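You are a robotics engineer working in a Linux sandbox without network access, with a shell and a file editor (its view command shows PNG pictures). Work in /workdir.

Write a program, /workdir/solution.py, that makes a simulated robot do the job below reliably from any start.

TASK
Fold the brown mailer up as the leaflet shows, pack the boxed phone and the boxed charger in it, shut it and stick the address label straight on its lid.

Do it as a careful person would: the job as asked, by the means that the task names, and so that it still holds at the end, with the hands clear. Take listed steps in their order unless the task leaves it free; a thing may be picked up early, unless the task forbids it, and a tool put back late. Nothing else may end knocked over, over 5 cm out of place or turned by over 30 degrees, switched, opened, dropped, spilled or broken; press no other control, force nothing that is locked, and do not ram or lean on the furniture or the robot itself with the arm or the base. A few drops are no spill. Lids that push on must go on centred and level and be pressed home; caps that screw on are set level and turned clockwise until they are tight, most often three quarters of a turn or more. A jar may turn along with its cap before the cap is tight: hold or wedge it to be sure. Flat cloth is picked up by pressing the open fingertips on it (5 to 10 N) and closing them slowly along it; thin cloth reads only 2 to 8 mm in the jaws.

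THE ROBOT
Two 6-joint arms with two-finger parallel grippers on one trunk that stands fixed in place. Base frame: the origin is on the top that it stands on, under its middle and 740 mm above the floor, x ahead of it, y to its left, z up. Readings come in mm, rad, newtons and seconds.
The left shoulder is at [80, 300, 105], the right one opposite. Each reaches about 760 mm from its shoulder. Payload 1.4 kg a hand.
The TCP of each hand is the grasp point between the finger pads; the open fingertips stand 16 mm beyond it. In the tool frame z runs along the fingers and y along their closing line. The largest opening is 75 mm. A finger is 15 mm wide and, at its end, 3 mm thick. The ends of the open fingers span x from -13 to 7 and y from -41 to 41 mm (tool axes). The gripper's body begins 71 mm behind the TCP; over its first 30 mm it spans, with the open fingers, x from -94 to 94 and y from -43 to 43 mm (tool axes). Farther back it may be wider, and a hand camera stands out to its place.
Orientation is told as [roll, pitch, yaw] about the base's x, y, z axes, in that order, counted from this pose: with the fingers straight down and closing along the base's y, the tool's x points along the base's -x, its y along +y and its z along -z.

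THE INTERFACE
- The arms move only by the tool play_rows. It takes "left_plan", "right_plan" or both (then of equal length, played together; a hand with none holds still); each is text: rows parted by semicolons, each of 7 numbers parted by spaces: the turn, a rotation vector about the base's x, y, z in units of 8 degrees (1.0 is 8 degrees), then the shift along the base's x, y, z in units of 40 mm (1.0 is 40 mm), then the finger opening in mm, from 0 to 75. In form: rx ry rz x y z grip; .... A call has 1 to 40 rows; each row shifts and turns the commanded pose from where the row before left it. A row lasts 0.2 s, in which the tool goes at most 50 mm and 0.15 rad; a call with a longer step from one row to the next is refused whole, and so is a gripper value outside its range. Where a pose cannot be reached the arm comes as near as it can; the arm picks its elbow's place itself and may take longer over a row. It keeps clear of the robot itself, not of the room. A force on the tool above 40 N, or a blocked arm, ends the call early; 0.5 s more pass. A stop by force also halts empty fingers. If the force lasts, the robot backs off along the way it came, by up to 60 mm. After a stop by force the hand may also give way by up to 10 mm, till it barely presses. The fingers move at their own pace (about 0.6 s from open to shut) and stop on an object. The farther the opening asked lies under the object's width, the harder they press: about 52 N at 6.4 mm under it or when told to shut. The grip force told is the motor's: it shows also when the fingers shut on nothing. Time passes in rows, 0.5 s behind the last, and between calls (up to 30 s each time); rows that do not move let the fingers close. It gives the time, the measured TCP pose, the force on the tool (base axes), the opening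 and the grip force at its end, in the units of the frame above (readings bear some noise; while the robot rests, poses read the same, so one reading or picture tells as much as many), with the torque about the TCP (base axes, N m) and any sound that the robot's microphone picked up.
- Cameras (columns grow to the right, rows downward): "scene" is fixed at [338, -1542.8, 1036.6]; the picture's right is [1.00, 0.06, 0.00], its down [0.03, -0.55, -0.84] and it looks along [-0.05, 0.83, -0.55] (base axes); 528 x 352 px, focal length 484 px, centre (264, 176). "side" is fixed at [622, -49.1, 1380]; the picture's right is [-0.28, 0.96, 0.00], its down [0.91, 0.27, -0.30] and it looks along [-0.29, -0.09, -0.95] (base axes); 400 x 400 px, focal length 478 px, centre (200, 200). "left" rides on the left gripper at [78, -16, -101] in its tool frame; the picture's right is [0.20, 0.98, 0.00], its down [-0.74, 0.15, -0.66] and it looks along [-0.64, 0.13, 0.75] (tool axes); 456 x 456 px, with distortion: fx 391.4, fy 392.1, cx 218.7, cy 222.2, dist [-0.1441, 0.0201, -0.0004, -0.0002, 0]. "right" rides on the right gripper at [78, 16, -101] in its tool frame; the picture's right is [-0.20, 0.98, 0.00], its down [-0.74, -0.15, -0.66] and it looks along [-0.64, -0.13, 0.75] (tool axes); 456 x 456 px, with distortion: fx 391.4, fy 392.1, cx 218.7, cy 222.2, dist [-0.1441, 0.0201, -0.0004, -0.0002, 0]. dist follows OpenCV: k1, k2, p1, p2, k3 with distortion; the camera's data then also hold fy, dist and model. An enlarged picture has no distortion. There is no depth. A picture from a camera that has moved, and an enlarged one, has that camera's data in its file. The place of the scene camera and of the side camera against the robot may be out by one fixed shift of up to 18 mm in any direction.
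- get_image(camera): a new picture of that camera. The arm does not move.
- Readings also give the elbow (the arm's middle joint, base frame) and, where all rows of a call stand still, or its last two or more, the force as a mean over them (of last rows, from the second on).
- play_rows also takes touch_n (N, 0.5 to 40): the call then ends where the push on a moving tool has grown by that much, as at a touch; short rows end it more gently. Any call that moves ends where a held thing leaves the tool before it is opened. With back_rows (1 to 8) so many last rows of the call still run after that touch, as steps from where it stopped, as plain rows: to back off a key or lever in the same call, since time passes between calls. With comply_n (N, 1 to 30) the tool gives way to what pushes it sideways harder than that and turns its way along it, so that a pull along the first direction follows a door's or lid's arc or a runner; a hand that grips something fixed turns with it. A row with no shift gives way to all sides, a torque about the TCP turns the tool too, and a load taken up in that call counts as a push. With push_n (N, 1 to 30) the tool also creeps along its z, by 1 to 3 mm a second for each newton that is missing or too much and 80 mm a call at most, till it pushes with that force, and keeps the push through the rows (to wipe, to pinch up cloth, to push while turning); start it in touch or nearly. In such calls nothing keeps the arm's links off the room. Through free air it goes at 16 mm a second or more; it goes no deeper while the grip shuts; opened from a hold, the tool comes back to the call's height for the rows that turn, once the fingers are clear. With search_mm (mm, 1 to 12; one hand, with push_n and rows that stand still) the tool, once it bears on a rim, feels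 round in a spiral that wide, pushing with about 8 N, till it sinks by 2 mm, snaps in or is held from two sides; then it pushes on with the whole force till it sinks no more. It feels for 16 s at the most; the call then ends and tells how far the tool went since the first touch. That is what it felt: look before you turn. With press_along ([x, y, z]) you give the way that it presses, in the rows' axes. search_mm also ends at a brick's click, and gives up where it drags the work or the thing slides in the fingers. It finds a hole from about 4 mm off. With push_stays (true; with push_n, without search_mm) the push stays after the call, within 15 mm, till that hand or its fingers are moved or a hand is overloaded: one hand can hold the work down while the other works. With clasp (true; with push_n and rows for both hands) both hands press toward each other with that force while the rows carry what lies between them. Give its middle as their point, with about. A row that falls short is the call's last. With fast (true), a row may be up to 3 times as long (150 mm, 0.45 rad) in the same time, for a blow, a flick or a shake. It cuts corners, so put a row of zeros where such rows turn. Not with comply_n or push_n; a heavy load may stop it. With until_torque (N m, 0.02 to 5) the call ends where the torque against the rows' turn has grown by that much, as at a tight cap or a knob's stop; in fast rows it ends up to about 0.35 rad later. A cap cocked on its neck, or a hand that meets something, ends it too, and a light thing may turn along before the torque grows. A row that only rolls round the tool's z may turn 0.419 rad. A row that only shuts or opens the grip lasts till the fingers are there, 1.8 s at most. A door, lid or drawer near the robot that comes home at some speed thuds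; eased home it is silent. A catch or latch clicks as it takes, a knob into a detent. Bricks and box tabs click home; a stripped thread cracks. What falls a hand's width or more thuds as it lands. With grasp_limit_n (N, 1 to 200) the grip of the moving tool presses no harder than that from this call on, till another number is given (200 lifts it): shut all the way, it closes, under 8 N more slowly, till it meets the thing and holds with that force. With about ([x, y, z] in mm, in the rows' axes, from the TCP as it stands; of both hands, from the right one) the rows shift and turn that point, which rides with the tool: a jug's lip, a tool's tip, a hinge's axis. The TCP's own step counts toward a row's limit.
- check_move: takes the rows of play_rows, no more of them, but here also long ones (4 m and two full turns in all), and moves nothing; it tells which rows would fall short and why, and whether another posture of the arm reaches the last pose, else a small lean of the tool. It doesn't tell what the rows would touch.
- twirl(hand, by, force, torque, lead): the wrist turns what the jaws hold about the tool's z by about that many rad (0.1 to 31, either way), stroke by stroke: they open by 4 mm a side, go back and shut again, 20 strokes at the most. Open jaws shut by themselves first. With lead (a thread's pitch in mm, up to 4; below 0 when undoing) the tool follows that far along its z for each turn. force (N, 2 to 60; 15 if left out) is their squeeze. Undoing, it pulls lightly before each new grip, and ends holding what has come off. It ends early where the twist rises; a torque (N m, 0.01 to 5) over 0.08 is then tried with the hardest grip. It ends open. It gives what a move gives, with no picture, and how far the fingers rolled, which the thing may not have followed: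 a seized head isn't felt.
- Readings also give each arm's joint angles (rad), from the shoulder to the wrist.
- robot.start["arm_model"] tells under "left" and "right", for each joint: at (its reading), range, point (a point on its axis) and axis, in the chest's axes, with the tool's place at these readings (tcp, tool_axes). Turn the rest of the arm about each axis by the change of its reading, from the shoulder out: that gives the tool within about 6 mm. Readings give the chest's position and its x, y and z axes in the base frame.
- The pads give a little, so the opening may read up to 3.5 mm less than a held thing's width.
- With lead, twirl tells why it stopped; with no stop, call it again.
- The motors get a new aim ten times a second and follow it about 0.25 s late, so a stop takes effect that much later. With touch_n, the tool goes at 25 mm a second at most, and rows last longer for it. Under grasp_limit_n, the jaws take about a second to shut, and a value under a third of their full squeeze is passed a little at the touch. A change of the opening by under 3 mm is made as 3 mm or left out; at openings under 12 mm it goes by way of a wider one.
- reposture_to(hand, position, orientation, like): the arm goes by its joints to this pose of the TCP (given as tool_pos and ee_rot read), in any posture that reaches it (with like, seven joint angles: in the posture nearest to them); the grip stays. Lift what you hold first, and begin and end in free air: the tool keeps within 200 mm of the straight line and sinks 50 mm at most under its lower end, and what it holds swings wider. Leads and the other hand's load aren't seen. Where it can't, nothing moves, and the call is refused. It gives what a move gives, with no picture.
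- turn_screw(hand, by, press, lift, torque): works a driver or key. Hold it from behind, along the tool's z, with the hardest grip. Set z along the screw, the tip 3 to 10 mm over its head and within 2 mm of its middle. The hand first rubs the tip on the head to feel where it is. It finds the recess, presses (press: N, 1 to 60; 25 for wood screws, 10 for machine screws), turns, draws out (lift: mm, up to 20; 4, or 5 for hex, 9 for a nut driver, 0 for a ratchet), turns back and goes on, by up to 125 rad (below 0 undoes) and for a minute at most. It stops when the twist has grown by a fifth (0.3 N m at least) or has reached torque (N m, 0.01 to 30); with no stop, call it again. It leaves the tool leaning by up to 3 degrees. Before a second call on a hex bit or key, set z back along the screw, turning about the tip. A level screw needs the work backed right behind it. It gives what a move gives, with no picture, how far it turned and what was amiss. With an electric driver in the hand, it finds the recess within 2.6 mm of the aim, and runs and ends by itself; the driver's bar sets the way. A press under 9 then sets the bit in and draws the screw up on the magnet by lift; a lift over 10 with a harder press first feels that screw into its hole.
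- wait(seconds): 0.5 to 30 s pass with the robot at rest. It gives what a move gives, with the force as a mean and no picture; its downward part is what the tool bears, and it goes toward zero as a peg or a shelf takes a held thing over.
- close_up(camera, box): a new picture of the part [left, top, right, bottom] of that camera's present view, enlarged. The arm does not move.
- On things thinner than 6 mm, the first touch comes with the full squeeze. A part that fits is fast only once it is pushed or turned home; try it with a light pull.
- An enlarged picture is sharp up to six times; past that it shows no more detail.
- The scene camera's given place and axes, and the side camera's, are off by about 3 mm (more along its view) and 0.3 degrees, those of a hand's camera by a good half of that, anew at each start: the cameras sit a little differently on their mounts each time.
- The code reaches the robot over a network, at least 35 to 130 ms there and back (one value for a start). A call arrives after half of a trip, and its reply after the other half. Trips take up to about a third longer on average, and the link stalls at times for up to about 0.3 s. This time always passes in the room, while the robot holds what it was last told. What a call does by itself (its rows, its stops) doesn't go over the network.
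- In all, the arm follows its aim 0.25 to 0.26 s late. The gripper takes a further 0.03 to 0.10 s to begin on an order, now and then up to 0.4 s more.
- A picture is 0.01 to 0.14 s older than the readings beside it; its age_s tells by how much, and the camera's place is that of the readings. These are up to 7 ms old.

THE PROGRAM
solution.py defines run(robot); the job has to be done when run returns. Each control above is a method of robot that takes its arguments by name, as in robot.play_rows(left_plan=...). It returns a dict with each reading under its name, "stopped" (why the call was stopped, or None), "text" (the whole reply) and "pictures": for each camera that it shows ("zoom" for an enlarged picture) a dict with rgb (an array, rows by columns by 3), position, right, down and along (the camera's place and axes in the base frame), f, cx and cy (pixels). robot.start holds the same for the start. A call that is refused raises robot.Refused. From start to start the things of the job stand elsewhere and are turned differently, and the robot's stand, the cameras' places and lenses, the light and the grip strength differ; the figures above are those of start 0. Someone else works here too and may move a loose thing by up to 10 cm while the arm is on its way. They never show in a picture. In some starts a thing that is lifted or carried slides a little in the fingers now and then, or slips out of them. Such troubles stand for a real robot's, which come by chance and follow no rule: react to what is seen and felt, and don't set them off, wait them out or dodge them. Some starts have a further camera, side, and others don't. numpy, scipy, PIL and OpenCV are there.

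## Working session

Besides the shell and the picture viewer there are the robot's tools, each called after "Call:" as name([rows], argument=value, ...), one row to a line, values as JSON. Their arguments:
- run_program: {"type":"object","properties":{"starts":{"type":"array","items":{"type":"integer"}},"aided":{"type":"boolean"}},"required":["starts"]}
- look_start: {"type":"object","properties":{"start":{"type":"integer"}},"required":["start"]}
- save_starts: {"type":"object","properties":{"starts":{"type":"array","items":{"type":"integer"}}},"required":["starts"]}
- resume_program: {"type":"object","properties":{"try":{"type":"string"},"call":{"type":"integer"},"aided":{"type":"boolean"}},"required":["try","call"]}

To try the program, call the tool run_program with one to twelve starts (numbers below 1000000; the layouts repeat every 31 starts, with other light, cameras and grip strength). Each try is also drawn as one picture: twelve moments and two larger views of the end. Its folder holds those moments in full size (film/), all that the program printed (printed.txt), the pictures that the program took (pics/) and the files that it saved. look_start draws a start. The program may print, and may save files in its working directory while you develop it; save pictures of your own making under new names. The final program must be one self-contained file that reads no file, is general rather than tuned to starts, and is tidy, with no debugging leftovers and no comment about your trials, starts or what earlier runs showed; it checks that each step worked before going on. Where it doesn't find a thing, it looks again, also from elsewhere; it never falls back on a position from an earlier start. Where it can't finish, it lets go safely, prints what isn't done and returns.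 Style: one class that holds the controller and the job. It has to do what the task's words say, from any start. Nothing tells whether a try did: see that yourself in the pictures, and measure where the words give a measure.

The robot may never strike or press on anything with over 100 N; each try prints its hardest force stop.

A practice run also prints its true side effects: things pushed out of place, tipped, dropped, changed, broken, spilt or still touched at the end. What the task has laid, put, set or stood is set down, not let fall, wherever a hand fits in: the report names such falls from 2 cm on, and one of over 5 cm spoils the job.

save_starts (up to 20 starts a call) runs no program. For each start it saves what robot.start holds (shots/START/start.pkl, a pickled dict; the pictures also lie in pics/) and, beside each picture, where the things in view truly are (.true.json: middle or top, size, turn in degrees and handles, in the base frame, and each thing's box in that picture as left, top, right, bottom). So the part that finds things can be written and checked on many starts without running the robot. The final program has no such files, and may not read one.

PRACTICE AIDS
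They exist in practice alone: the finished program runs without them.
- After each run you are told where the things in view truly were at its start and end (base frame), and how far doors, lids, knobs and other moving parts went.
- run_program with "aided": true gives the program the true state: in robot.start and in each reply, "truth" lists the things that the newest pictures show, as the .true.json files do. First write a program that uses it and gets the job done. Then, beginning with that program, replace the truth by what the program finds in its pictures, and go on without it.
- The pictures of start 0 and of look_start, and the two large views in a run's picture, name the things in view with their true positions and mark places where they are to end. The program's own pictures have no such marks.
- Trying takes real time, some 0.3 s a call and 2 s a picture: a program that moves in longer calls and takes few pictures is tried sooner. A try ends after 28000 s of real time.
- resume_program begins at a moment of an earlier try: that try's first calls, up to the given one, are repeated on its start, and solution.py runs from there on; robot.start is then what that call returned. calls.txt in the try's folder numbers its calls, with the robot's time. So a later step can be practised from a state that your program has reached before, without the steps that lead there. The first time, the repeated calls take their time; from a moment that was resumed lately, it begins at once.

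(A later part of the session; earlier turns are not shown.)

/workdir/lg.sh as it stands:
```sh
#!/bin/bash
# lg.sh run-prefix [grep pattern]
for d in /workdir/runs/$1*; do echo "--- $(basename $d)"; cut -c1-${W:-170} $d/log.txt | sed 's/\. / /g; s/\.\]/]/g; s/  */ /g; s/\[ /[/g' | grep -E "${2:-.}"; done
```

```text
truly, parts that move: brown mailer left front ear turns from 90 (shut) to 0 (open) degrees: -0 at the start, -72.5 to 158.1 on the way, 89.6 at the end; brown mailer left outer wall turns from 90 (shut) to 0 (open) degrees: 0 at the start, -0.2 to 90.5 on the way, 89.6 at the end; brown mailer left wall top turns from 90 (shut) to 0 (open) degrees: 0 at the start, 0 to 100 on the way, 81.2 at the end; brown mailer left inner wall turns from 90 (shut) to 0 (open) degrees: 0 at the start, 0 to 108.5 on the way, 98 at the end; brown mailer front wall turns from 90 (shut) to 0 (open) degrees: 0 at the start, 0 to 159.2 on the way, 89.6 at the end; brown mailer left back ear turns from 90 (shut) to 0 (open) degrees: 0 at the start, -74 to 145.2 on the way, 89.6 at the end; brown mailer back wall turns from 90 (shut) to 0 (open) degrees: -0 at the start, -0.1 to 160.2 on the way, 90.6 at the end; brown mailer right front ear turns from 90 (shut) to 0 (open) degrees: -0 at the start, -72.5 to 166.2 on the way, 89.6 at the end

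start 313: the program ran to its end; ended at 739 s after 307 calls; force stops 0; side effects: none; picture: runs/114_start313/film.png
truly, at the start (base frame, mm): brown mailer middle [270.0, -182.0, 2.0], turned 117.0 degrees; boxed phone middle [313.0, -671.0, 9.0], turned 99.0 degrees; brown mailer inside top [266.0, -184.0, 3.0], turned 117.0 degrees; boxed charger middle [131.0, -635.0, 10.0], turned -149.0 degrees; address label middle [192.0, 113.0, 75.0], turned 70.0 degrees; brown mailer left front ear middle [417.0, -258.0, 2.0], turned to -0.0 degrees (shut 90.0, open 0.0); brown mailer left wall top middle [349.0, -338.0, 2.0], turned to 0.0 degrees (shut 90.0, open 0.0); brown mailer left outer wall middle [333.0, -307.0, 2.0], turned to 0.0 degrees (shut 90.0, open 0.0); brown mailer left inner wall middle [365.0, -369.0, 2.0], turned to 0.0 degrees (shut 90.0, open 0.0); brown mailer left back ear middle [245.0, -346.0, 2.0], turned to 0.0 degrees (shut 90.0, open 0.0); brown mailer front wall middle [357.0, -138.0, 2.0], turned to 0.0 degrees (shut 90.0, open 0.0); brown mailer back wall middle [182.0, -226.0, 2.0], turned to -0.0 degrees (shut 90.0, open 0.0); brown mailer left lid wing middle [150.0, -378.0, 2.0], turned to 0.0 degrees (shut 90.0, open 0.0); label feeder middle [156.0, 126.0, 38.0], turned 70.0 degrees; brown mailer right front ear middle [295.0, -18.0, 2.0], turned to -0.0 degrees (shut 90.0, open 0.0); brown mailer lid middle [97.0, -270.0, 2.0], turned to 0.0 degrees (shut 90.0, open 0.0)
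truly, at the end (base frame, mm): brown mailer middle [572.0, 172.0, -658.0], turned -141.0 degrees; boxed phone middle [313.0, -671.0, 9.0], turned 99.0 degrees; brown mailer inside top [569.0, 175.0, -659.0], turned -141.0 degrees; boxed charger middle [131.0, -635.0, 10.0], turned -149.0 degrees; address label middle [233.0, 223.0, 75.0], turned 99.0 degrees; label feeder middle [195.0, 218.0, 38.0], turned 99.0 degrees; blue cloth middle [-56.0, 159.0, 20.0], its own corners [[-74.0, 271.0, 1.0], [-44.0, 167.0, 1.0], [-3.0, 94.0, 7.0], [-119.0, 179.0, 2.0]], 21% lying open
truly, parts that move: brown mailer left front ear turns from 90 (shut) to 0 (open) degrees: -0 at the start, -75.7 to -0 on the way, -41.8 at the end; brown mailer left wall top turns from 90 (shut) to 0 (open) degrees: 0 at the start, -0.3 to 0.9 on the way, 0.8 at the end; brown mailer left outer wall turns from 90 (shut) to 0 (open) degrees: 0 at the start, -2.1 to 7.4 on the way, -0.4 at the end; brown mailer left inner wall turns from 90 (shut) to 0 (open) degrees: 0 at the start, -0.1 to 1 on the way, 0.9 at the end; brown mailer left back ear turns from 90 (shut) to 0 (open) degrees: 0 at the start, -76.4 to 0.2 on the way, -35 at the end; brown mailer front wall turns from 90 (shut) to 0 (open) degrees: 0 at the start, 0 to 160.3 on the way, 74.1 at the end; brown mailer back wall turns from 90 (shut) to 0 (open) degrees: -0 at the start, -0.1 to 160.5 on the way, 74.4 at the end; brown mailer left lid wing turns from 90 (shut) to 0 (open) degrees: 0 at the start, -6.3 to 0.1 on the way, -6.3 at the end

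start 314: the program ran to its end; ended at 1125 s after 530 calls; force stops 0; side effects: none; picture: runs/114_start314/film.png
truly, at the start (base frame, mm): brown mailer middle [263.0, 59.0, 2.0], turned 93.0 degrees; boxed phone middle [286.0, -313.0, 9.0], turned -107.0 degrees; brown mailer inside top [259.0, 59.0, 3.0], turned 93.0 degrees; boxed charger middle [154.0, -248.0, 10.0], turned 93.0 degrees; address label middle [242.0, 392.0, 75.0], turned 80.0 degrees; brown mailer right front ear middle [353.0, 198.0, 2.0], turned to -0.0 degrees (shut 90.0, open 0.0); brown mailer right inner wall middle [253.0, 268.0, 2.0], turned to 0.0 degrees (shut 90.0, open 0.0); brown mailer right wall top middle [255.0, 234.0, 2.0], turned to 0.0 degrees (shut 90.0, open 0.0); brown mailer right outer wall middle [256.0, 199.0, 2.0], turned to 0.0 degrees (shut 90.0, open 0.0); brown mailer left inner wall middle [272.0, -150.0, 2.0], turned to 0.0 degrees (shut 90.0, open 0.0); label feeder middle [205.0, 399.0, 38.0], turned 80.0 degrees; brown mailer left wall top middle [270.0, -116.0, 2.0], turned to 0.0 degrees (shut 90.0, open 0.0); brown mailer left front ear middle [365.0, -71.0, 2.0], turned to -0.0 degrees (shut 90.0, open 0.0); brown mailer front wall middle [360.0, 63.0, 2.0], turned to 0.0 degrees (shut 90.0, open 0.0); brown mailer left outer wall middle [269.0, -81.0, 2.0], turned to 0.0 degrees (shut 90.0, open 0.0); brown mailer right back ear middle [160.0, 190.0, 2.0], turned to 0.0 degrees (shut 90.0, open 0.0)
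truly, at the end (base frame, mm): brown mailer middle [338.0, 30.0, 2.0], turned 57.0 degrees; boxed phone middle [339.0, 20.0, 12.0], turned -123.0 degrees; brown mailer inside top [335.0, 33.0, 3.0], turned 57.0 degrees; boxed charger middle [154.0, -248.0, 10.0], turned 93.0 degrees; address label middle [242.0, 392.0, 75.0], turned 80.0 degrees; brown mailer left outer wall middle [280.0, -61.0, 33.0], turned to 89.6 degrees (shut 90.0, open 0.0); brown mailer left wall top middle [281.0, -58.0, 65.0], turned to 82.6 degrees (shut 90.0, open 0.0); brown mailer left back ear middle [250.0, -38.0, 32.0], turned to 89.6 degrees (shut 90.0, open 0.0); brown mailer left inner wall middle [283.0, -55.0, 34.0], turned to 96.7 degrees (shut 90.0, open 0.0); brown mailer left front ear middle [312.0, -78.0, 32.0], turned to 89.6 degrees (shut 90.0, open 0.0); brown mailer left lid wing middle [216.0, -2.0, 133.0], turned to 97.9 degrees (shut 90.0, open 0.0); orange t-shirt middle [-121.0, -344.0, 53.0], its own corners (two of the hem, then the upper outer ends) [[-213.0, -316.0, 2.0], [-167.0, -333.0, 1.0], [-211.0, -407.0, 15.0], [-199.0, -389.0, 5.0]], the middle of its top edge [-99.0, -344.0, 94.0], 11% lying open; brown mailer back wall middle [282.0, 67.0, 33.0], turned to 89.3 degrees (shut 90.0, open 0.0); brown mailer lid middle [251.0, 87.0, 118.0], turned to -33.6 degrees (shut 90.0, open 0.0); brown mailer front wall middle [394.0, -6.0, 33.0], turned to 90.5 degrees (shut 90.0, open 0.0); brown mailer tuck flap middle [232.0, 99.0, 196.0], turned to 64.4 degrees (shut 90.0, open 0.0)
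truly, parts that move: brown mailer right front ear turns from 90 (shut) to 0 (open) degrees: -0 at the start, -77 to 167.2 on the way, 89.7 at the end; brown mailer right inner wall turns from 90 (shut) to 0 (open) degrees: 0 at the start, 0 to 109.2 on the way, 98.9 at the end; brown mailer right wall top turns from 90 (shut) to 0 (open) degrees: 0 at the start, 0 to 99.9 on the way, 80.4 at the end; brown mailer right outer wall turns from 90 (shut) to 0 (open) degrees: 0 at the start, 0 to 90.5 on the way, 89.6 at the end; brown mailer left inner wall turns from 90 (shut) to 0 (open) degrees: 0 at the start, 0 to 104.6 on the way, 96.7 at the end; brown mailer left wall top turns from 90 (shut) to 0 (open) degrees: 0 at the start, 0 to 100.3 on the way, 82.6 at the end; brown mailer left front ear turns from 90 (shut) to 0 (open) degrees: -0 at the start, -77 to 157.8 on the way, 89.6 at the end; brown mailer front wall turns from 90 (shut) to 0 (open) degrees: 0 at the start, 0 to 160.8 on the way, 90.5 at the end

start 316: the program ran to its end; ended at 1195 s after 550 calls; force stops 0; side effects: none; picture: runs/114_start316/film.png
truly, at the start (base frame, mm): brown mailer middle [233.0, 133.0, 2.0], turned 103.0 degrees; boxed phone middle [258.0, -230.0, 9.0], turned -36.0 degrees; brown mailer inside top [229.0, 132.0, 3.0], turned 103.0 degrees; boxed charger middle [147.0, -195.0, 10.0], turned -91.0 degrees; address label middle [250.0, 514.0, 75.0], turned 77.0 degrees; brown mailer right front ear middle [296.0, 286.0, 2.0], turned to -0.0 degrees (shut 90.0, open 0.0); brown mailer front wall middle [328.0, 155.0, 2.0], turned to 0.0 degrees (shut 90.0, open 0.0); brown mailer right outer wall middle [201.0, 269.0, 2.0], turned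 to 0.0 degrees (shut 90.0, open 0.0); brown mailer right wall top middle [193.0, 303.0, 2.0], turned to 0.0 degrees (shut 90.0, open 0.0); brown mailer right inner wall middle [185.0, 336.0, 2.0], turned to 0.0 degrees (shut 90.0, open 0.0); brown mailer left inner wall middle [280.0, -71.0, 2.0], turned to 0.0 degrees (shut 90.0, open 0.0); brown mailer left front ear middle [357.0, 23.0, 2.0], turned to -0.0 degrees (shut 90.0, open 0.0); label feeder middle [213.0, 522.0, 38.0], turned 77.0 degrees; brown mailer left wall top middle [272.0, -38.0, 2.0], turned to 0.0 degrees (shut 90.0, open 0.0); brown mailer right back ear middle [108.0, 242.0, 2.0], turned to 0.0 degrees (shut 90.0, open 0.0); brown mailer back wall middle [137.0, 110.0, 2.0], turned to -0.0 degrees (shut 90.0, open 0.0)
truly, at the end (base frame, mm): brown mailer middle [297.0, 93.0, 2.0], turned 152.0 degrees; boxed phone middle [308.0, 95.0, 12.0], turned 150.0 degrees; brown mailer inside top [296.0, 90.0, 3.0], turned 152.0 degrees; boxed charger middle [294.0, 101.0, 31.0], turned -29.0 degrees; address label middle [280.0, 104.0, 64.0], turned -29.0 degrees; brown mailer front wall middle [329.0, 152.0, 33.0], turned to 89.4 degrees (shut 90.0, open 0.0); brown mailer tuck flap middle [328.0, 150.0, 32.0], turned to 88.6 degrees (shut 90.0, open 0.0); brown mailer right front ear middle [223.0, 176.0, 32.0], turned to 89.6 degrees (shut 90.0, open 0.0); brown mailer left back ear middle [373.0, 12.0, 31.0], turned to 89.6 degrees (shut 90.0, open 0.0); brown mailer right wall top middle [205.0, 143.0, 65.0], turned to 81.6 degrees (shut 90.0, open 0.0); brown mailer lid middle [297.0, 93.0, 62.0], turned to 91.0 degrees (shut 90.0, open 0.0); brown mailer left wall top middle [390.0, 43.0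, 65.0], turned to 83.3 degrees (shut 90.0, open 0.0); brown mailer right lid wing middle [215.0, 138.0, 39.0], turned to 97.8 degrees (shut 90.0, open 0.0); brown mailer right inner wall middle [208.0, 142.0, 34.0], turned to 97.7 degrees (shut 90.0, open 0.0); brown mailer right outer wall middle [202.0, 145.0, 33.0], turned to 89.6 degrees (shut 90.0, open 0.0); label feeder middle [213.0, 522.0, 38.0], turned 77.0 degrees
truly, parts that move: brown mailer right front ear turns from 90 (shut) to 0 (open) degrees: -0 at the start, -78 to 162.1 on the way, 89.6 at the end; brown mailer front wall turns from 90 (shut) to 0 (open) degrees: 0 at the start, 0 to 161.3 on the way, 89.4 at the end; brown mailer right outer wall turns from 90 (shut) to 0 (open) degrees: 0 at the start, 0 to 90.4 on the way, 89.6 at the end; brown mailer right wall top turns from 90 (shut) to 0 (open) degrees: 0 at the start, 0 to 99.8 on the way, 81.6 at the end; brown mailer right inner wall turns from 90 (shut) to 0 (open) degrees: 0 at the start, 0 to 110.7 on the way, 97.7 at the end; brown mailer left inner wall turns from 90 (shut) to 0 (open) degrees: 0 at the start, 0 to 111.4 on the way, 96 at the end; brown mailer left front ear turns from 90 (shut) to 0 (open) degrees: -0 at the start, -78 to 158.4 on the way, 89.6 at the end; brown mailer left wall top turns from 90 (shut) to 0 (open) degrees: 0 at the start, 0 to 100.1 on the way, 83.3 at the end

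start 317: the program ran to its end; ended at 1258 s after 562 calls; force stops 2, the hardest at 43 N; side effects: none; picture: runs/114_start317/film.png
truly, at the start (base frame, mm): brown mailer middle [248.0, -196.0, 2.0], turned 55.0 degrees; boxed phone middle [311.0, -659.0, 9.0], turned -6.0 degrees; brown mailer inside top [245.0, -194.0, 3.0], turned 55.0 degrees; boxed charger middle [163.0, -582.0, 10.0], turned -59.0 degrees; address label middle [286.0, 155.0, 75.0], turned 90.0 degrees; brown mailer front wall middle [329.0, -252.0, 2.0], turned to 0.0 degrees (shut 90.0, open 0.0); brown mailer right front ear middle [404.0, -140.0, 2.0], turned to -0.0 degrees (shut 90.0, open 0.0); brown mailer left front ear middle [251.0, -362.0, 2.0], turned to -0.0 degrees (shut 90.0, open 0.0); label feeder middle [248.0, 155.0, 38.0], turned 90.0 degrees; brown mailer right outer wall middle [328.0, -81.0, 2.0], turned to 0.0 degrees (shut 90.0, open 0.0); brown mailer left outer wall middle [169.0, -311.0, 2.0], turned to 0.0 degrees (shut 90.0, open 0.0); brown mailer right wall top middle [348.0, -52.0, 2.0], turned to 0.0 degrees (shut 90.0, open 0.0); brown mailer left wall top middle [149.0, -340.0, 2.0], turned to 0.0 degrees (shut 90.0, open 0.0); brown mailer right inner wall middle [367.0, -24.0, 2.0], turned to 0.0 degrees (shut 90.0, open 0.0); brown mailer left inner wall middle [129.0, -368.0, 2.0], turned to 0.0 degrees (shut 90.0, open 0.0); brown mailer back wall middle [167.0, -140.0, 2.0], turned to -0.0 degrees (shut 90.0, open 0.0)
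truly, at the end (base frame, mm): brown mailer middle [345.0, -35.0, 2.0], turned 130.0 degrees; boxed phone middle [346.0, -29.0, 12.0], turned -50.0 degrees; brown mailer inside top [342.0, -37.0, 3.0], turned 130.0 degrees; address label middle [331.0, -17.0, 64.0], turned 131.0 degrees; label feeder middle [248.0, 155.0, 38.0], turned 90.0 degrees; brown mailer right front ear middle [306.0, 69.0, 32.0], turned to 89.6 degrees (shut 90.0, open 0.0); brown mailer right wall top middle [278.0, 46.0, 65.0], turned to 82.7 degrees (shut 90.0, open 0.0); brown mailer right outer wall middle [275.0, 48.0, 33.0], turned to 89.6 degrees (shut 90.0, open 0.0); brown mailer right inner wall middle [280.0, 43.0, 34.0], turned to 96.6 degrees (shut 90.0, open 0.0); brown mailer right lid wing middle [284.0, 37.0, 39.0], turned to 96.2 degrees (shut 90.0, open 0.0); brown mailer front wall middle [396.0, 8.0, 33.0], turned to 89.6 degrees (shut 90.0, open 0.0); brown mailer tuck flap middle [394.0, 6.0, 32.0], turned to 88.3 degrees (shut 90.0, open 0.0); brown mailer right back ear middle [250.0, 22.0, 31.0], turned to 89.6 degrees (shut 90.0, open 0.0); brown mailer lid middle [345.0, -35.0, 62.0], turned to 91.3 degrees (shut 90.0, open 0.0); brown mailer left wall top middle [413.0, -115.0, 65.0], turned to 82.5 degrees (shut 90.0, open 0.0); brown mailer left back ear middle [386.0, -139.0, 31.0], turned to 89.6 degrees (shut 90.0, open 0.0)
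truly, parts that move: brown mailer front wall turns from 90 (shut) to 0 (open) degrees: 0 at the start, 0 to 140.5 on the way, 89.6 at the end; brown mailer right front ear turns from 90 (shut) to 0 (open) degrees: -0 at the start, -13.3 to 149.8 on the way, 89.6 at the end; brown mailer left front ear turns from 90 (shut) to 0 (open) degrees: -0 at the start, -13.3 to 167.3 on the way, 89.6 at the end; brown mailer right outer wall turns from 90 (shut) to 0 (open) degrees: 0 at the start, 0 to 90.9 on the way, 89.6 at the end; brown mailer left outer wall turns from 90 (shut) to 0 (open) degrees: 0 at the start, 0 to 90.5 on the way, 89.6 at the end; brown mailer right wall top turns from 90 (shut) to 0 (open) degrees: 0 at the start, 0 to 96.3 on the way, 82.7 at the end; brown mailer left wall top turns from 90 (shut) to 0 (open) degrees: 0 at the start, -0.1 to 100 on the way, 82.5 at the end; brown mailer right inner wall turns from 90 (shut) to 0 (open) degrees: 0 at the start, 0 to 111.1 on the way, 96.6 at the end

start 318: the program ran to its end; ended at 1505 s after 617 calls; force stops 1, the hardest at 42 N; side effects: none; picture: runs/114_start318/film.png
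truly, at the start (base frame, mm): brown mailer middle [239.0, -241.0, 2.0], turned 65.0 degrees; boxed phone middle [276.0, -662.0, 9.0], turned -92.0 degrees; brown mailer inside top [236.0, -239.0, 3.0], turned 65.0 degrees; boxed charger middle [153.0, -600.0, 10.0], turned 90.0 degrees; address label middle [181.0, 91.0, 75.0], turned 54.0 degrees; brown mailer front wall middle [328.0, -282.0, 2.0], turned to 0.0 degrees (shut 90.0, open 0.0); brown mailer right front ear middle [384.0, -160.0, 2.0], turned to -0.0 degrees (shut 90.0, open 0.0); brown mailer left front ear middle [270.0, -404.0, 2.0], turned to -0.0 degrees (shut 90.0, open 0.0); brown mailer right outer wall middle [299.0, -114.0, 2.0], turned to 0.0 degrees (shut 90.0, open 0.0); brown mailer left outer wall middle [180.0, -368.0, 2.0], turned to 0.0 degrees (shut 90.0, open 0.0); brown mailer right wall top middle [313.0, -82.0, 2.0], turned to 0.0 degrees (shut 90.0, open 0.0); brown mailer left wall top middle [166.0, -399.0, 2.0], turned to 0.0 degrees (shut 90.0, open 0.0); brown mailer right inner wall middle [328.0, -51.0, 2.0], turned to 0.0 degrees (shut 90.0, open 0.0); brown mailer back wall middle [150.0, -199.0, 2.0], turned to -0.0 degrees (shut 90.0, open 0.0); brown mailer left inner wall middle [151.0, -430.0, 2.0], turned to 0.0 degrees (shut 90.0, open 0.0); brown mailer right back ear middle [209.0, -78.0, 2.0], turned to 0.0 degrees (shut 90.0, open 0.0)
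truly, at the end (base frame, mm): brown mailer middle [330.0, -62.0, 2.0], turned 118.0 degrees; boxed phone middle [330.0, -54.0, 12.0], turned -62.0 degrees; brown mailer inside top [327.0, -64.0, 3.0], turned 118.0 degrees; boxed charger middle [329.0, -50.0, 31.0], turned 118.0 degrees; address label middle [317.0, -42.0, 64.0], turned 116.0 degrees; brown mailer lid middle [330.0, -62.0, 62.0], turned to 91.5 degrees (shut 90.0, open 0.0); brown mailer left wall top middle [379.0, -155.0, 65.0], turned to 82.7 degrees (shut 90.0, open 0.0); brown mailer back wall middle [272.0, -93.0, 33.0], turned to 90.6 degrees (shut 90.0, open 0.0); brown mailer left lid wing middle [374.0, -146.0, 39.0], turned to 95.8 degrees (shut 90.0, open 0.0); brown mailer left inner wall middle [377.0, -152.0, 34.0], turned to 96.6 degrees (shut 90.0, open 0.0); brown mailer left outer wall middle [381.0, -158.0, 33.0], turned to 89.6 degrees (shut 90.0, open 0.0); brown mailer left front ear middle [412.0, -138.0, 32.0], turned to 89.6 degrees (shut 90.0, open 0.0); brown mailer tuck flap middle [387.0, -32.0, 32.0], turned to 88.1 degrees (shut 90.0, open 0.0); brown mailer front wall middle [389.0, -31.0, 33.0], turned to 89.8 degrees (shut 90.0, open 0.0); brown mailer right wall top middle [281.0, 31.0, 65.0], turned to 83.6 degrees (shut 90.0, open 0.0); brown mailer right lid wing middle [287.0, 21.0, 39.0], turned to 99.0 degrees (shut 90.0, open 0.0)
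truly, parts that move: brown mailer front wall turns from 90 (shut) to 0 (open) degrees: 0 at the start, 0 to 161.4 on the way, 89.8 at the end; brown mailer right front ear turns from 90 (shut) to 0 (open) degrees: -0 at the start, -78.7 to 163.1 on the way, 89.6 at the end; brown mailer left front ear turns from 90 (shut) to 0 (open) degrees: -0 at the start, -78.7 to 165.2 on the way, 89.6 at the end; brown mailer right outer wall turns from 90 (shut) to 0 (open) degrees: 0 at the start, -0.4 to 90.5 on the way, 89.6 at the end; brown mailer left outer wall turns from 90 (shut) to 0 (open) degrees: 0 at the start, 0 to 90.7 on the way, 89.6 at the end; brown mailer right wall top turns from 90 (shut) to 0 (open) degrees: 0 at the start, -0.1 to 99.8 on the way, 83.6 at the end; brown mailer left wall top turns from 90 (shut) to 0 (open) degrees: 0 at the start, 0 to 99.9 on the way, 82.7 at the end; brown mailer right inner wall turns from 90 (shut) to 0 (open) degrees: 0 at the start, -0.1 to 110.7 on the way, 95.7 at the end

start 320: the program ran to its end; ended at 1257 s after 547 calls; force stops 0; side effects: none; picture: runs/114_start320/film.png
truly, at the start (base frame, mm): brown mailer middle [246.0, -210.0, 2.0], turned 70.0 degrees; boxed phone middle [317.0, -620.0, 9.0], turned 155.0 degrees; brown mailer inside top [242.0, -209.0, 3.0], turned 70.0 degrees; boxed charger middle [171.0, -581.0, 10.0], turned -68.0 degrees; address label middle [219.0, 191.0, 75.0], turned 89.0 degrees; brown mailer front wall middle [338.0, -244.0, 2.0], turned to 0.0 degrees (shut 90.0, open 0.0); brown mailer left front ear middle [290.0, -370.0, 2.0], turned to -0.0 degrees (shut 90.0, open 0.0); brown mailer right front ear middle [383.0, -117.0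, 2.0], turned to -0.0 degrees (shut 90.0, open 0.0); brown mailer left outer wall middle [198.0, -341.0, 2.0], turned to 0.0 degrees (shut 90.0, open 0.0); label feeder middle [181.0, 192.0, 38.0], turned 89.0 degrees; brown mailer left wall top middle [186.0, -374.0, 2.0], turned to 0.0 degrees (shut 90.0, open 0.0); brown mailer right outer wall middle [294.0, -78.0, 2.0], turned to 0.0 degrees (shut 90.0, open 0.0); brown mailer left inner wall middle [174.0, -406.0, 2.0], turned to 0.0 degrees (shut 90.0, open 0.0); brown mailer right wall top middle [306.0, -46.0, 2.0], turned to 0.0 degrees (shut 90.0, open 0.0); brown mailer back wall middle [154.0, -176.0, 2.0], turned to -0.0 degrees (shut 90.0, open 0.0); brown mailer left back ear middle [109.0, -303.0, 2.0], turned to 0.0 degrees (shut 90.0, open 0.0)
truly, at the end (base frame, mm): brown mailer middle [327.0, -11.0, 2.0], turned 120.0 degrees; boxed phone middle [329.0, -3.0, 12.0], turned 120.0 degrees; brown mailer inside top [324.0, -13.0, 3.0], turned 120.0 degrees; boxed charger middle [329.0, -2.0, 31.0], turned -60.0 degrees; address label middle [316.0, 9.0, 64.0], turned 122.0 degrees; brown mailer right front ear middle [306.0, 98.0, 32.0], turned to 89.6 degrees (shut 90.0, open 0.0); brown mailer right wall top middle [274.0, 80.0, 65.0], turned to 82.9 degrees (shut 90.0, open 0.0); brown mailer right outer wall middle [272.0, 83.0, 33.0], turned to 89.6 degrees (shut 90.0, open 0.0); brown mailer right inner wall middle [276.0, 76.0, 34.0], turned to 96.4 degrees (shut 90.0, open 0.0); brown mailer right lid wing middle [279.0, 71.0, 39.0], turned to 95.0 degrees (shut 90.0, open 0.0); label feeder middle [181.0, 191.0, 38.0], turned 89.0 degrees; brown mailer right back ear middle [243.0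, 61.0, 31.0], turned to 89.6 degrees (shut 90.0, open 0.0); brown mailer front wall middle [385.0, 23.0, 33.0], turned to 89.7 degrees (shut 90.0, open 0.0); brown mailer tuck flap middle [382.0, 21.0, 32.0], turned to 88.3 degrees (shut 90.0, open 0.0); brown mailer lid middle [327.0, -11.0, 62.0], turned to 91.3 degrees (shut 90.0, open 0.0); brown mailer left back ear middle [349.0, -120.0, 31.0], turned to 89.6 degrees (shut 90.0, open 0.0)
truly, parts that move: brown mailer front wall turns from 90 (shut) to 0 (open) degrees: 0 at the start, 0 to 161.5 on the way, 89.7 at the end; brown mailer left front ear turns from 90 (shut) to 0 (open) degrees: -0 at the start, -78.9 to 165 on the way, 89.6 at the end; brown mailer right front ear turns from 90 (shut) to 0 (open) degrees: -0 at the start, -78.9 to 159.1 on the way, 89.6 at the end; brown mailer left outer wall turns from 90 (shut) to 0 (open) degrees: 0 at the start, 0 to 90.5 on the way, 89.6 at the end; brown mailer left wall top turns from 90 (shut) to 0 (open) degrees: 0 at the start, -0.1 to 100 on the way, 81.6 at the end; brown mailer right outer wall turns from 90 (shut) to 0 (open) degrees: 0 at the start, -0.1 to 90.5 on the way, 89.6 at the end; brown mailer left inner wall turns from 90 (shut) to 0 (open) degrees: 0 at the start, 0 to 106.5 on the way, 97.7 at the end; brown mailer right wall top turns from 90 (shut) to 0 (open) degrees: 0 at the start, -0.1 to 100 on the way, 82.9 at the end

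start 322: the program ran to its end; ended at 1300 s after 545 calls; force stops 0; side effects: none; picture: runs/114_start322/film.png
truly, at the start (base frame, mm): brown mailer middle [237.0, -206.0, 2.0], turned 124.0 degrees; boxed phone middle [285.0, -567.0, 9.0], turned 33.0 degrees; brown mailer inside top [233.0, -208.0, 3.0], turned 124.0 degrees; boxed charger middle [147.0, -605.0, 10.0], turned 131.0 degrees; address label middle [274.0, 160.0, 75.0], turned 99.0 degrees; brown mailer left front ear middle [392.0, -264.0, 2.0], turned to -0.0 degrees (shut 90.0, open 0.0); brown mailer left wall top middle [334.0, -351.0, 2.0], turned to 0.0 degrees (shut 90.0, open 0.0); brown mailer left outer wall middle [315.0, -322.0, 2.0], turned to 0.0 degrees (shut 90.0, open 0.0); brown mailer left inner wall middle [353.0, -380.0, 2.0], turned to 0.0 degrees (shut 90.0, open 0.0); brown mailer front wall middle [318.0, -151.0, 2.0], turned to 0.0 degrees (shut 90.0, open 0.0); brown mailer left back ear middle [232.0, -372.0, 2.0], turned to 0.0 degrees (shut 90.0, open 0.0); label feeder middle [236.0, 154.0, 38.0], turned 99.0 degrees; brown mailer back wall middle [155.0, -261.0, 2.0], turned to -0.0 degrees (shut 90.0, open 0.0); brown mailer left lid wing middle [141.0, -416.0, 2.0], turned to 0.0 degrees (shut 90.0, open 0.0); brown mailer right front ear middle [242.0, -40.0, 2.0], turned to -0.0 degrees (shut 90.0, open 0.0); brown mailer right outer wall middle [158.0, -90.0, 2.0], turned to 0.0 degrees (shut 90.0, open 0.0)
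truly, at the end (base frame, mm): brown mailer middle [344.0, -66.0, 2.0], turned 48.0 degrees; boxed phone middle [342.0, -72.0, 12.0], turned -132.0 degrees; brown mailer inside top [341.0, -64.0, 3.0], turned 48.0 degrees; boxed charger middle [343.0, -70.0, 31.0], turned -131.0 degrees; address label middle [355.0, -49.0, 64.0], turned 48.0 degrees; label feeder middle [236.0, 154.0, 38.0], turned 100.0 degrees; brown mailer right back ear middle [387.0, 36.0, 31.0], turned to 89.6 degrees (shut 90.0, open 0.0); brown mailer right wall top middle [414.0, 12.0, 65.0], turned to 82.2 degrees (shut 90.0, open 0.0); brown mailer right outer wall middle [416.0, 15.0, 33.0], turned to 89.6 degrees (shut 90.0, open 0.0); brown mailer right inner wall middle [411.0, 9.0, 34.0], turned to 97.1 degrees (shut 90.0, open 0.0); brown mailer right lid wing middle [407.0, 4.0, 39.0], turned to 96.7 degrees (shut 90.0, open 0.0); brown mailer right front ear middle [441.0, -12.0, 32.0], turned to 89.6 degrees (shut 90.0, open 0.0); brown mailer back wall middle [295.0, -23.0, 33.0], turned to 90.8 degrees (shut 90.0, open 0.0); brown mailer lid middle [343.0, -66.0, 62.0], turned to 91.2 degrees (shut 90.0, open 0.0); brown mailer tuck flap middle [392.0, -109.0, 32.0], turned to 88.4 degrees (shut 90.0, open 0.0); brown mailer front wall middle [394.0, -111.0, 33.0], turned to 89.6 degrees (shut 90.0, open 0.0)
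truly, parts that move: brown mailer left front ear turns from 90 (shut) to 0 (open) degrees: -0 at the start, -72.6 to 160.5 on the way, 89.6 at the end; brown mailer left wall top turns from 90 (shut) to 0 (open) degrees: 0 at the start, 0 to 99.9 on the way, 83.3 at the end; brown mailer left outer wall turns from 90 (shut) to 0 (open) degrees: 0 at the start, -0.1 to 90.5 on the way, 89.6 at the end; brown mailer left inner wall turns from 90 (shut) to 0 (open) degrees: 0 at the start, 0 to 109.9 on the way, 96 at the end; brown mailer front wall turns from 90 (shut) to 0 (open) degrees: 0 at the start, 0 to 159.2 on the way, 89.6 at the end; brown mailer left back ear turns from 90 (shut) to 0 (open) degrees: 0 at the start, -76.2 to 146.7 on the way, 89.6 at the end; brown mailer back wall turns from 90 (shut) to 0 (open) degrees: -0 at the start, -0.1 to 160.5 on the way, 90.8 at the end; brown mailer left lid wing turns from 90 (shut) to 0 (open) degrees: 0 at the start, 0 to 167.9 on the way, 97.3 at the end

start 331: the program ran to its end; ended at 1383 s after 590 calls; force stops 0; side effects: none; picture: runs/114_start331/film.png
truly, at the start (base frame, mm): brown mailer middle [249.0, 18.0, 2.0], turned 117.0 degrees; boxed phone middle [289.0, -396.0, 9.0], turned -22.0 degrees; brown mailer inside top [245.0, 16.0, 3.0], turned 117.0 degrees; boxed charger middle [171.0, -386.0, 10.0], turned -81.0 degrees; address label middle [326.0, 293.0, 75.0], turned 87.0 degrees; label feeder middle [288.0, 295.0, 38.0], turned 87.0 degrees; brown mailer left inner wall middle [342.0, -169.0, 2.0], turned to 0.0 degrees (shut 90.0, open 0.0); brown mailer right front ear middle [275.0, 182.0, 2.0], turned to -0.0 degrees (shut 90.0, open 0.0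); brown mailer left wall top middle [327.0, -138.0, 2.0], turned to 0.0 degrees (shut 90.0, open 0.0); brown mailer left outer wall middle [312.0, -107.0, 2.0], turned to 0.0 degrees (shut 90.0, open 0.0); brown mailer left back ear middle [223.0, -146.0, 2.0], turned to 0.0 degrees (shut 90.0, open 0.0); brown mailer left front ear middle [396.0, -59.0, 2.0], turned to -0.0 degrees (shut 90.0, open 0.0); brown mailer front wall middle [337.0, 62.0, 2.0], turned to 0.0 degrees (shut 90.0, open 0.0); brown mailer right wall top middle [171.0, 175.0, 2.0], turned to 0.0 degrees (shut 90.0, open 0.0); brown mailer right inner wall middle [156.0, 205.0, 2.0], turned to 0.0 degrees (shut 90.0, open 0.0); brown mailer right outer wall middle [187.0, 143.0, 2.0], turned to 0.0 degrees (shut 90.0, open 0.0)
truly, at the end (base frame, mm): brown mailer middle [323.0, -82.0, 2.0], turned 59.0 degrees; boxed phone middle [323.0, -88.0, 12.0], turned 59.0 degrees; brown mailer inside top [320.0, -80.0, 3.0], turned 59.0 degrees; boxed charger middle [325.0, -90.0, 31.0], turned 59.0 degrees; address label middle [333.0, -67.0, 64.0], turned 61.0 degrees; brown mailer right wall top middle [377.0, 9.0, 65.0], turned to 83.7 degrees (shut 90.0, open 0.0); brown mailer lid middle [323.0, -81.0, 62.0], turned to 91.0 degrees (shut 90.0, open 0.0); brown mailer right lid wing middle [372.0, 0.0, 39.0], turned to 95.5 degrees (shut 90.0, open 0.0); brown mailer right inner wall middle [375.0, 5.0, 34.0], turned to 95.6 degrees (shut 90.0, open 0.0); brown mailer right back ear middle [346.0, 27.0, 31.0], turned to 89.6 degrees (shut 90.0, open 0.0); brown mailer right outer wall middle [379.0, 11.0, 33.0], turned to 89.6 degrees (shut 90.0, open 0.0); brown mailer back wall middle [267.0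, -48.0, 33.0], turned to 91.0 degrees (shut 90.0, open 0.0); brown mailer right front ear middle [409.0, -10.0, 32.0], turned to 89.6 degrees (shut 90.0, open 0.0); brown mailer tuck flap middle [378.0, -114.0, 32.0], turned to 88.6 degrees (shut 90.0, open 0.0); brown mailer front wall middle [381.0, -116.0, 33.0], turned to 89.4 degrees (shut 90.0, open 0.0); brown mailer left wall top middle [269.0, -172.0, 65.0], turned to 81.9 degrees (shut 90.0, open 0.0)
truly, parts that move: brown mailer left inner wall turns from 90 (shut) to 0 (open) degrees: 0 at the start, -0.1 to 111 on the way, 97.4 at the end; brown mailer right front ear turns from 90 (shut) to 0 (open) degrees: -0 at the start, -77.6 to 159.2 on the way, 89.6 at the end; brown mailer left wall top turns from 90 (shut) to 0 (open) degrees: 0 at the start, -0.1 to 100.1 on the way, 81.9 at the end; brown mailer left outer wall turns from 90 (shut) to 0 (open) degrees: 0 at the start, 0 to 90.5 on the way, 89.6 at the end; brown mailer left back ear turns from 90 (shut) to 0 (open) degrees: 0 at the start, -74.4 to 151.7 on the way, 89.6 at the end; brown mailer left front ear turns from 90 (shut) to 0 (open) degrees: -0 at the start, -77.6 to 166.6 on the way, 89.6 at the end; brown mailer front wall turns from 90 (shut) to 0 (open) degrees: 0 at the start, 0 to 161.1 on the way, 89.4 at the end; brown mailer right wall top turns from 90 (shut) to 0 (open) degrees: 0 at the start, 0 to 100.1 on the way, 83.7 at the end

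start 337: the program ran to its end; ended at 1296 s after 577 calls; force stops 0; side effects: none; picture: runs/114_start337/film.png
truly, at the start (base frame, mm): brown mailer middle [271.0, -250.0, 2.0], turned 60.0 degrees; boxed phone middle [275.0, -595.0, 9.0], turned 94.0 degrees; brown mailer inside top [268.0, -248.0, 3.0], turned 60.0 degrees; boxed charger middle [164.0, -541.0, 10.0], turned 96.0 degrees; address label middle [354.0, 88.0, 75.0], turned 89.0 degrees; brown mailer front wall middle [357.0, -298.0, 2.0], turned to 0.0 degrees (shut 90.0, open 0.0); brown mailer right front ear middle [422.0, -180.0, 2.0], turned to -0.0 degrees (shut 90.0, open 0.0); brown mailer left front ear middle [289.0, -415.0, 2.0], turned to -0.0 degrees (shut 90.0, open 0.0); brown mailer right outer wall middle [340.0, -128.0, 2.0], turned to 0.0 degrees (shut 90.0, open 0.0); brown mailer right wall top middle [358.0, -97.0, 2.0], turned to 0.0 degrees (shut 90.0, open 0.0); label feeder middle [316.0, 89.0, 38.0], turned 89.0 degrees; brown mailer left outer wall middle [202.0, -371.0, 2.0], turned to 0.0 degrees (shut 90.0, open 0.0); brown mailer right inner wall middle [374.0, -67.0, 2.0], turned to 0.0 degrees (shut 90.0, open 0.0); brown mailer back wall middle [186.0, -201.0, 2.0], turned to -0.0 degrees (shut 90.0, open 0.0); brown mailer left wall top middle [185.0, -402.0, 2.0], turned to 0.0 degrees (shut 90.0, open 0.0); brown mailer right back ear middle [254.0, -85.0, 2.0], turned to 0.0 degrees (shut 90.0, open 0.0)
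truly, at the end (base frame, mm): brown mailer middle [308.0, -131.0, 2.0], turned 46.0 degrees; boxed phone middle [307.0, -138.0, 12.0], turned -133.0 degrees; brown mailer inside top [305.0, -128.0, 3.0], turned 46.0 degrees; boxed charger middle [304.0, -141.0, 31.0], turned -134.0 degrees; address label middle [320.0, -115.0, 64.0], turned 45.0 degrees; label feeder middle [317.0, 89.0, 38.0], turned 89.0 degrees; brown mailer left wall top middle [235.0, -207.0, 65.0], turned to 82.1 degrees (shut 90.0, open 0.0); brown mailer left front ear middle [261.0, -232.0, 32.0], turned to 89.6 degrees (shut 90.0, open 0.0); brown mailer front wall middle [356.0, -177.0, 33.0], turned to 89.3 degrees (shut 90.0, open 0.0); brown mailer tuck flap middle [354.0, -175.0, 32.0], turned to 88.7 degrees (shut 90.0, open 0.0); brown mailer lid middle [307.0, -131.0, 62.0], turned to 90.9 degrees (shut 90.0, open 0.0); brown mailer left lid wing middle [244.0, -198.0, 39.0], turned to 101.4 degrees (shut 90.0, open 0.0); brown mailer right back ear middle [354.0, -30.0, 31.0], turned to 89.6 degrees (shut 90.0, open 0.0); brown mailer left inner wall middle [237.0, -204.0, 34.0], turned to 97.2 degrees (shut 90.0, open 0.0); brown mailer left outer wall middle [232.0, -209.0, 33.0], turned to 89.6 degrees (shut 90.0, open 0.0); brown mailer right wall top middle [380.0, -55.0, 65.0], turned to 84.5 degrees (shut 90.0, open 0.0)
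truly, parts that move: brown mailer front wall turns from 90 (shut) to 0 (open) degrees: 0 at the start, 0 to 161.5 on the way, 89.3 at the end; brown mailer right front ear turns from 90 (shut) to 0 (open) degrees: -0 at the start, -78.9 to 167.8 on the way, 89.6 at the end; brown mailer left front ear turns from 90 (shut) to 0 (open) degrees: -0 at the start, -78.9 to 161.2 on the way, 89.6 at the end; brown mailer right outer wall turns from 90 (shut) to 0 (open) degrees: 0 at the start, 0 to 90.4 on the way, 89.6 at the end; brown mailer right wall top turns from 90 (shut) to 0 (open) degrees: 0 at the start, -0.2 to 99.9 on the way, 84.5 at the end; brown mailer left outer wall turns from 90 (shut) to 0 (open) degrees: 0 at the start, 0 to 90.5 on the way, 89.6 at the end; brown mailer right inner wall turns from 90 (shut) to 0 (open) degrees: 0 at the start, -0.2 to 110.5 on the way, 94.8 at the end; brown mailer back wall turns from 90 (shut) to 0 (open) degrees: -0 at the start, -0.1 to 159.6 on the way, 91.1 at the end
```

```bash
cd /workdir; W=170 ./lg.sh 114_start313 | tail -50; W=170 ./lg.sh 114_start314 | tail -22
```

```text
--- 114_start313
 seek label #43 68s
 -> False #66 139s phone [-5.9 3.6 0.1] charger [-6.8 3.9 0.2]
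 T#66 139s survey [270 -182 27] 
 edge 420 wall 433 phone [-5.9 3.6 0.1] charger [-6.8 3.9 0.2]
== 1 raise the front wall #67 147s
#67 147s carry r[40 0 8] to [329 -181 27]
 T#77 176s [315 -185 25] 
#77 176s do l cost 2.0/0.8 hold [-45 -22 7] z [0.2 0.1 -1 ]
 T#94 216s [315 -185 25] front=61
== 2 raise the back wall #95 220s
#95 220s carry r[85 -55 36] to [314 -124 -105]
 T#108 248s [302 -126 -103] 
#108 248s carry r[83 -55 36] to [332 -94 -103]
 T#120 270s [331 -103 -102] err [-0 3 -0] 
#120 270s do l cost 1.2/0.0 hold [38 -0 7] z [-0.2 -0 -1 ]
 T#139 324s [330 -101 -102] err [-0 3 1] back=50 be+=1(-27) w-=-4
== 3 crease the back wall #140 327s
#140 327s do l cost 0.7/0.0 hold [33 0 7] z [-0.2 -0 -1 ]
 T#166 379s [330 -100 -101] back=89 lid=-34 flap=-1 be+=-43 be-=-43
== 4 crease the front wall #167 382s
#167 382s do r cost 0.0/0.0 hold [-22 -25 7] z [0 0 -1]
 T#190 445s [333 -92 -101] err [-0 3 0] front=96 fe+=-43 w+=1(+10) fe-=-43(+8)
== 5 fold a front ear in #191 450s
#191 450s carry r[64 -25 36] to [318 1 -151]
 >> #207 483s stopped in row 11 (right hand): the held thing left the tool
 >> #208 484s heard: thud, thud
 T#212 490s q0.39,0.38,0.00 [572 172 129] err [-285 -240 85] TILT 163 front=74(+20) back=74(+11) w+=1(+10) fe-=-42(+7) be-=-35(-10)
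 SETBACK #212 490s RuntimeError('the mailer cannot be made out') attempt:1916>bring:1398>carry:2069>carry:1514>look:2058>look:1210>require:327
 T#223 521s q0.00,0.00,0.00 [572 172 129] err [-285 -240 85] TILT 163 front=74(+20) back=74(+11) w+=1(+10) fe-=-42(+7) be-=-35(-10)
 T#238 562s q0.00,0.00,0.00 [572 172 129] err [-285 -240 85] TILT 163 front=74(+20) back=74(+11) w+=1(+10) fe-=-42(+7) be-=-35(-10)
 T#251 593s q0.00,0.00,0.00 [572 172 129] err [-285 -240 85] TILT 163 front=74(+20) back=74(+11) w+=1(+10) fe-=-42(+7) be-=-35(-10)
 T#266 634s q0.00,0.00,0.05 [572 172 129] err [-285 -240 85] TILT 163 front=74(+20) back=74(+11) w+=1(+10) fe-=-42(+7) be-=-35(-10)
 T#278 664s q0.00,0.00,0.00 [572 172 129] err [-285 -240 85] TILT 163 front=74(+20) back=74(+11) w+=1(+10) fe-=-42(+7) be-=-35(-10)
 T#293 701s q0.00,0.00,0.00 [572 172 129] err [-285 -240 85] TILT 163 front=74(+20) back=74(+11) w+=1(+10) fe-=-42(+7) be-=-35(-10)
 T#307 739s q0.00,0.00,0.00 [572 172 129] err [-285 -240 85] TILT 163 front=74(+20) back=74(+11) w+=1(+10) fe-=-42(+7) be-=-35(-10)
NOTE Giving up: cannot fold a front ear in: the mailer cannot be made out.
NOTE Not done: folding the mailer, packing the phone, packing the charger, shutting the mailer, sticking the label on straight.
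end #307 739s real 834 cpu 185
 at #493 1082s True [1.1 -0 -0.1
 >> #494 1085s left hand out of reach: row 8 (row 8: the arm would meet the other arm; short by 5.0 mm and 0.0 rad)
 SETBACK #495 1088s RuntimeError('the fingers missed the charger') attempt:1918>pack:1793>pick_up:1781>require:327
 T#497 1088s [338 30 -33] 
 at #502 1092s True [1.4 0 0.5
 >> #503 1095s left hand out of reach: row 8 (row 8: the arm would meet the other arm; short by 4.0 mm and 0.0 rad)
 SETBACK #504 1097s RuntimeError('the fingers missed the charger') attempt:1918>pack:1793>pick_up:1781>require:327
 T#506 1097s [338 30 -33] 
 at #511 1102s True [-0.7 0.1 0.5
 >> #512 1105s left hand out of reach: row 8 (row 8: the arm would meet the robot's body; short by 6.0 mm and 0.0 rad)
 SETBACK #513 1107s RuntimeError('the fingers missed the charger') attempt:1918>pack:1793>pick_up:1781>require:327
 T#515 1107s [338 30 -33] 
 at #520 1111s True [-0 0.1 0.2
 >> #521 1114s left hand out of reach: row 8 (row 8: the arm would meet the other arm; short by 5.0 mm and 0.0 rad)
 SETBACK #522 1116s RuntimeError('the fingers missed the charger') attempt:1918>pack:1793>pick_up:1781>require:327
 T#524 1116s [338 30 -33] 
 at #528 1120s True [0.5 0.2 0.3
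 >> #529 1123s left hand out of reach: row 8 (row 8: the arm would meet the other arm; short by 4.0 mm and 0.0 rad)
 SETBACK #530 1125s RuntimeError('the fingers missed the charger') attempt:1918>pack:1793>pick_up:1781>require:327
NOTE Giving up: cannot pack the charger: the fingers missed the charger.
NOTE Not done: packing the charger, shutting the mailer, sticking the label on straight.
end #530 1125s real 1279 cpu 113
```

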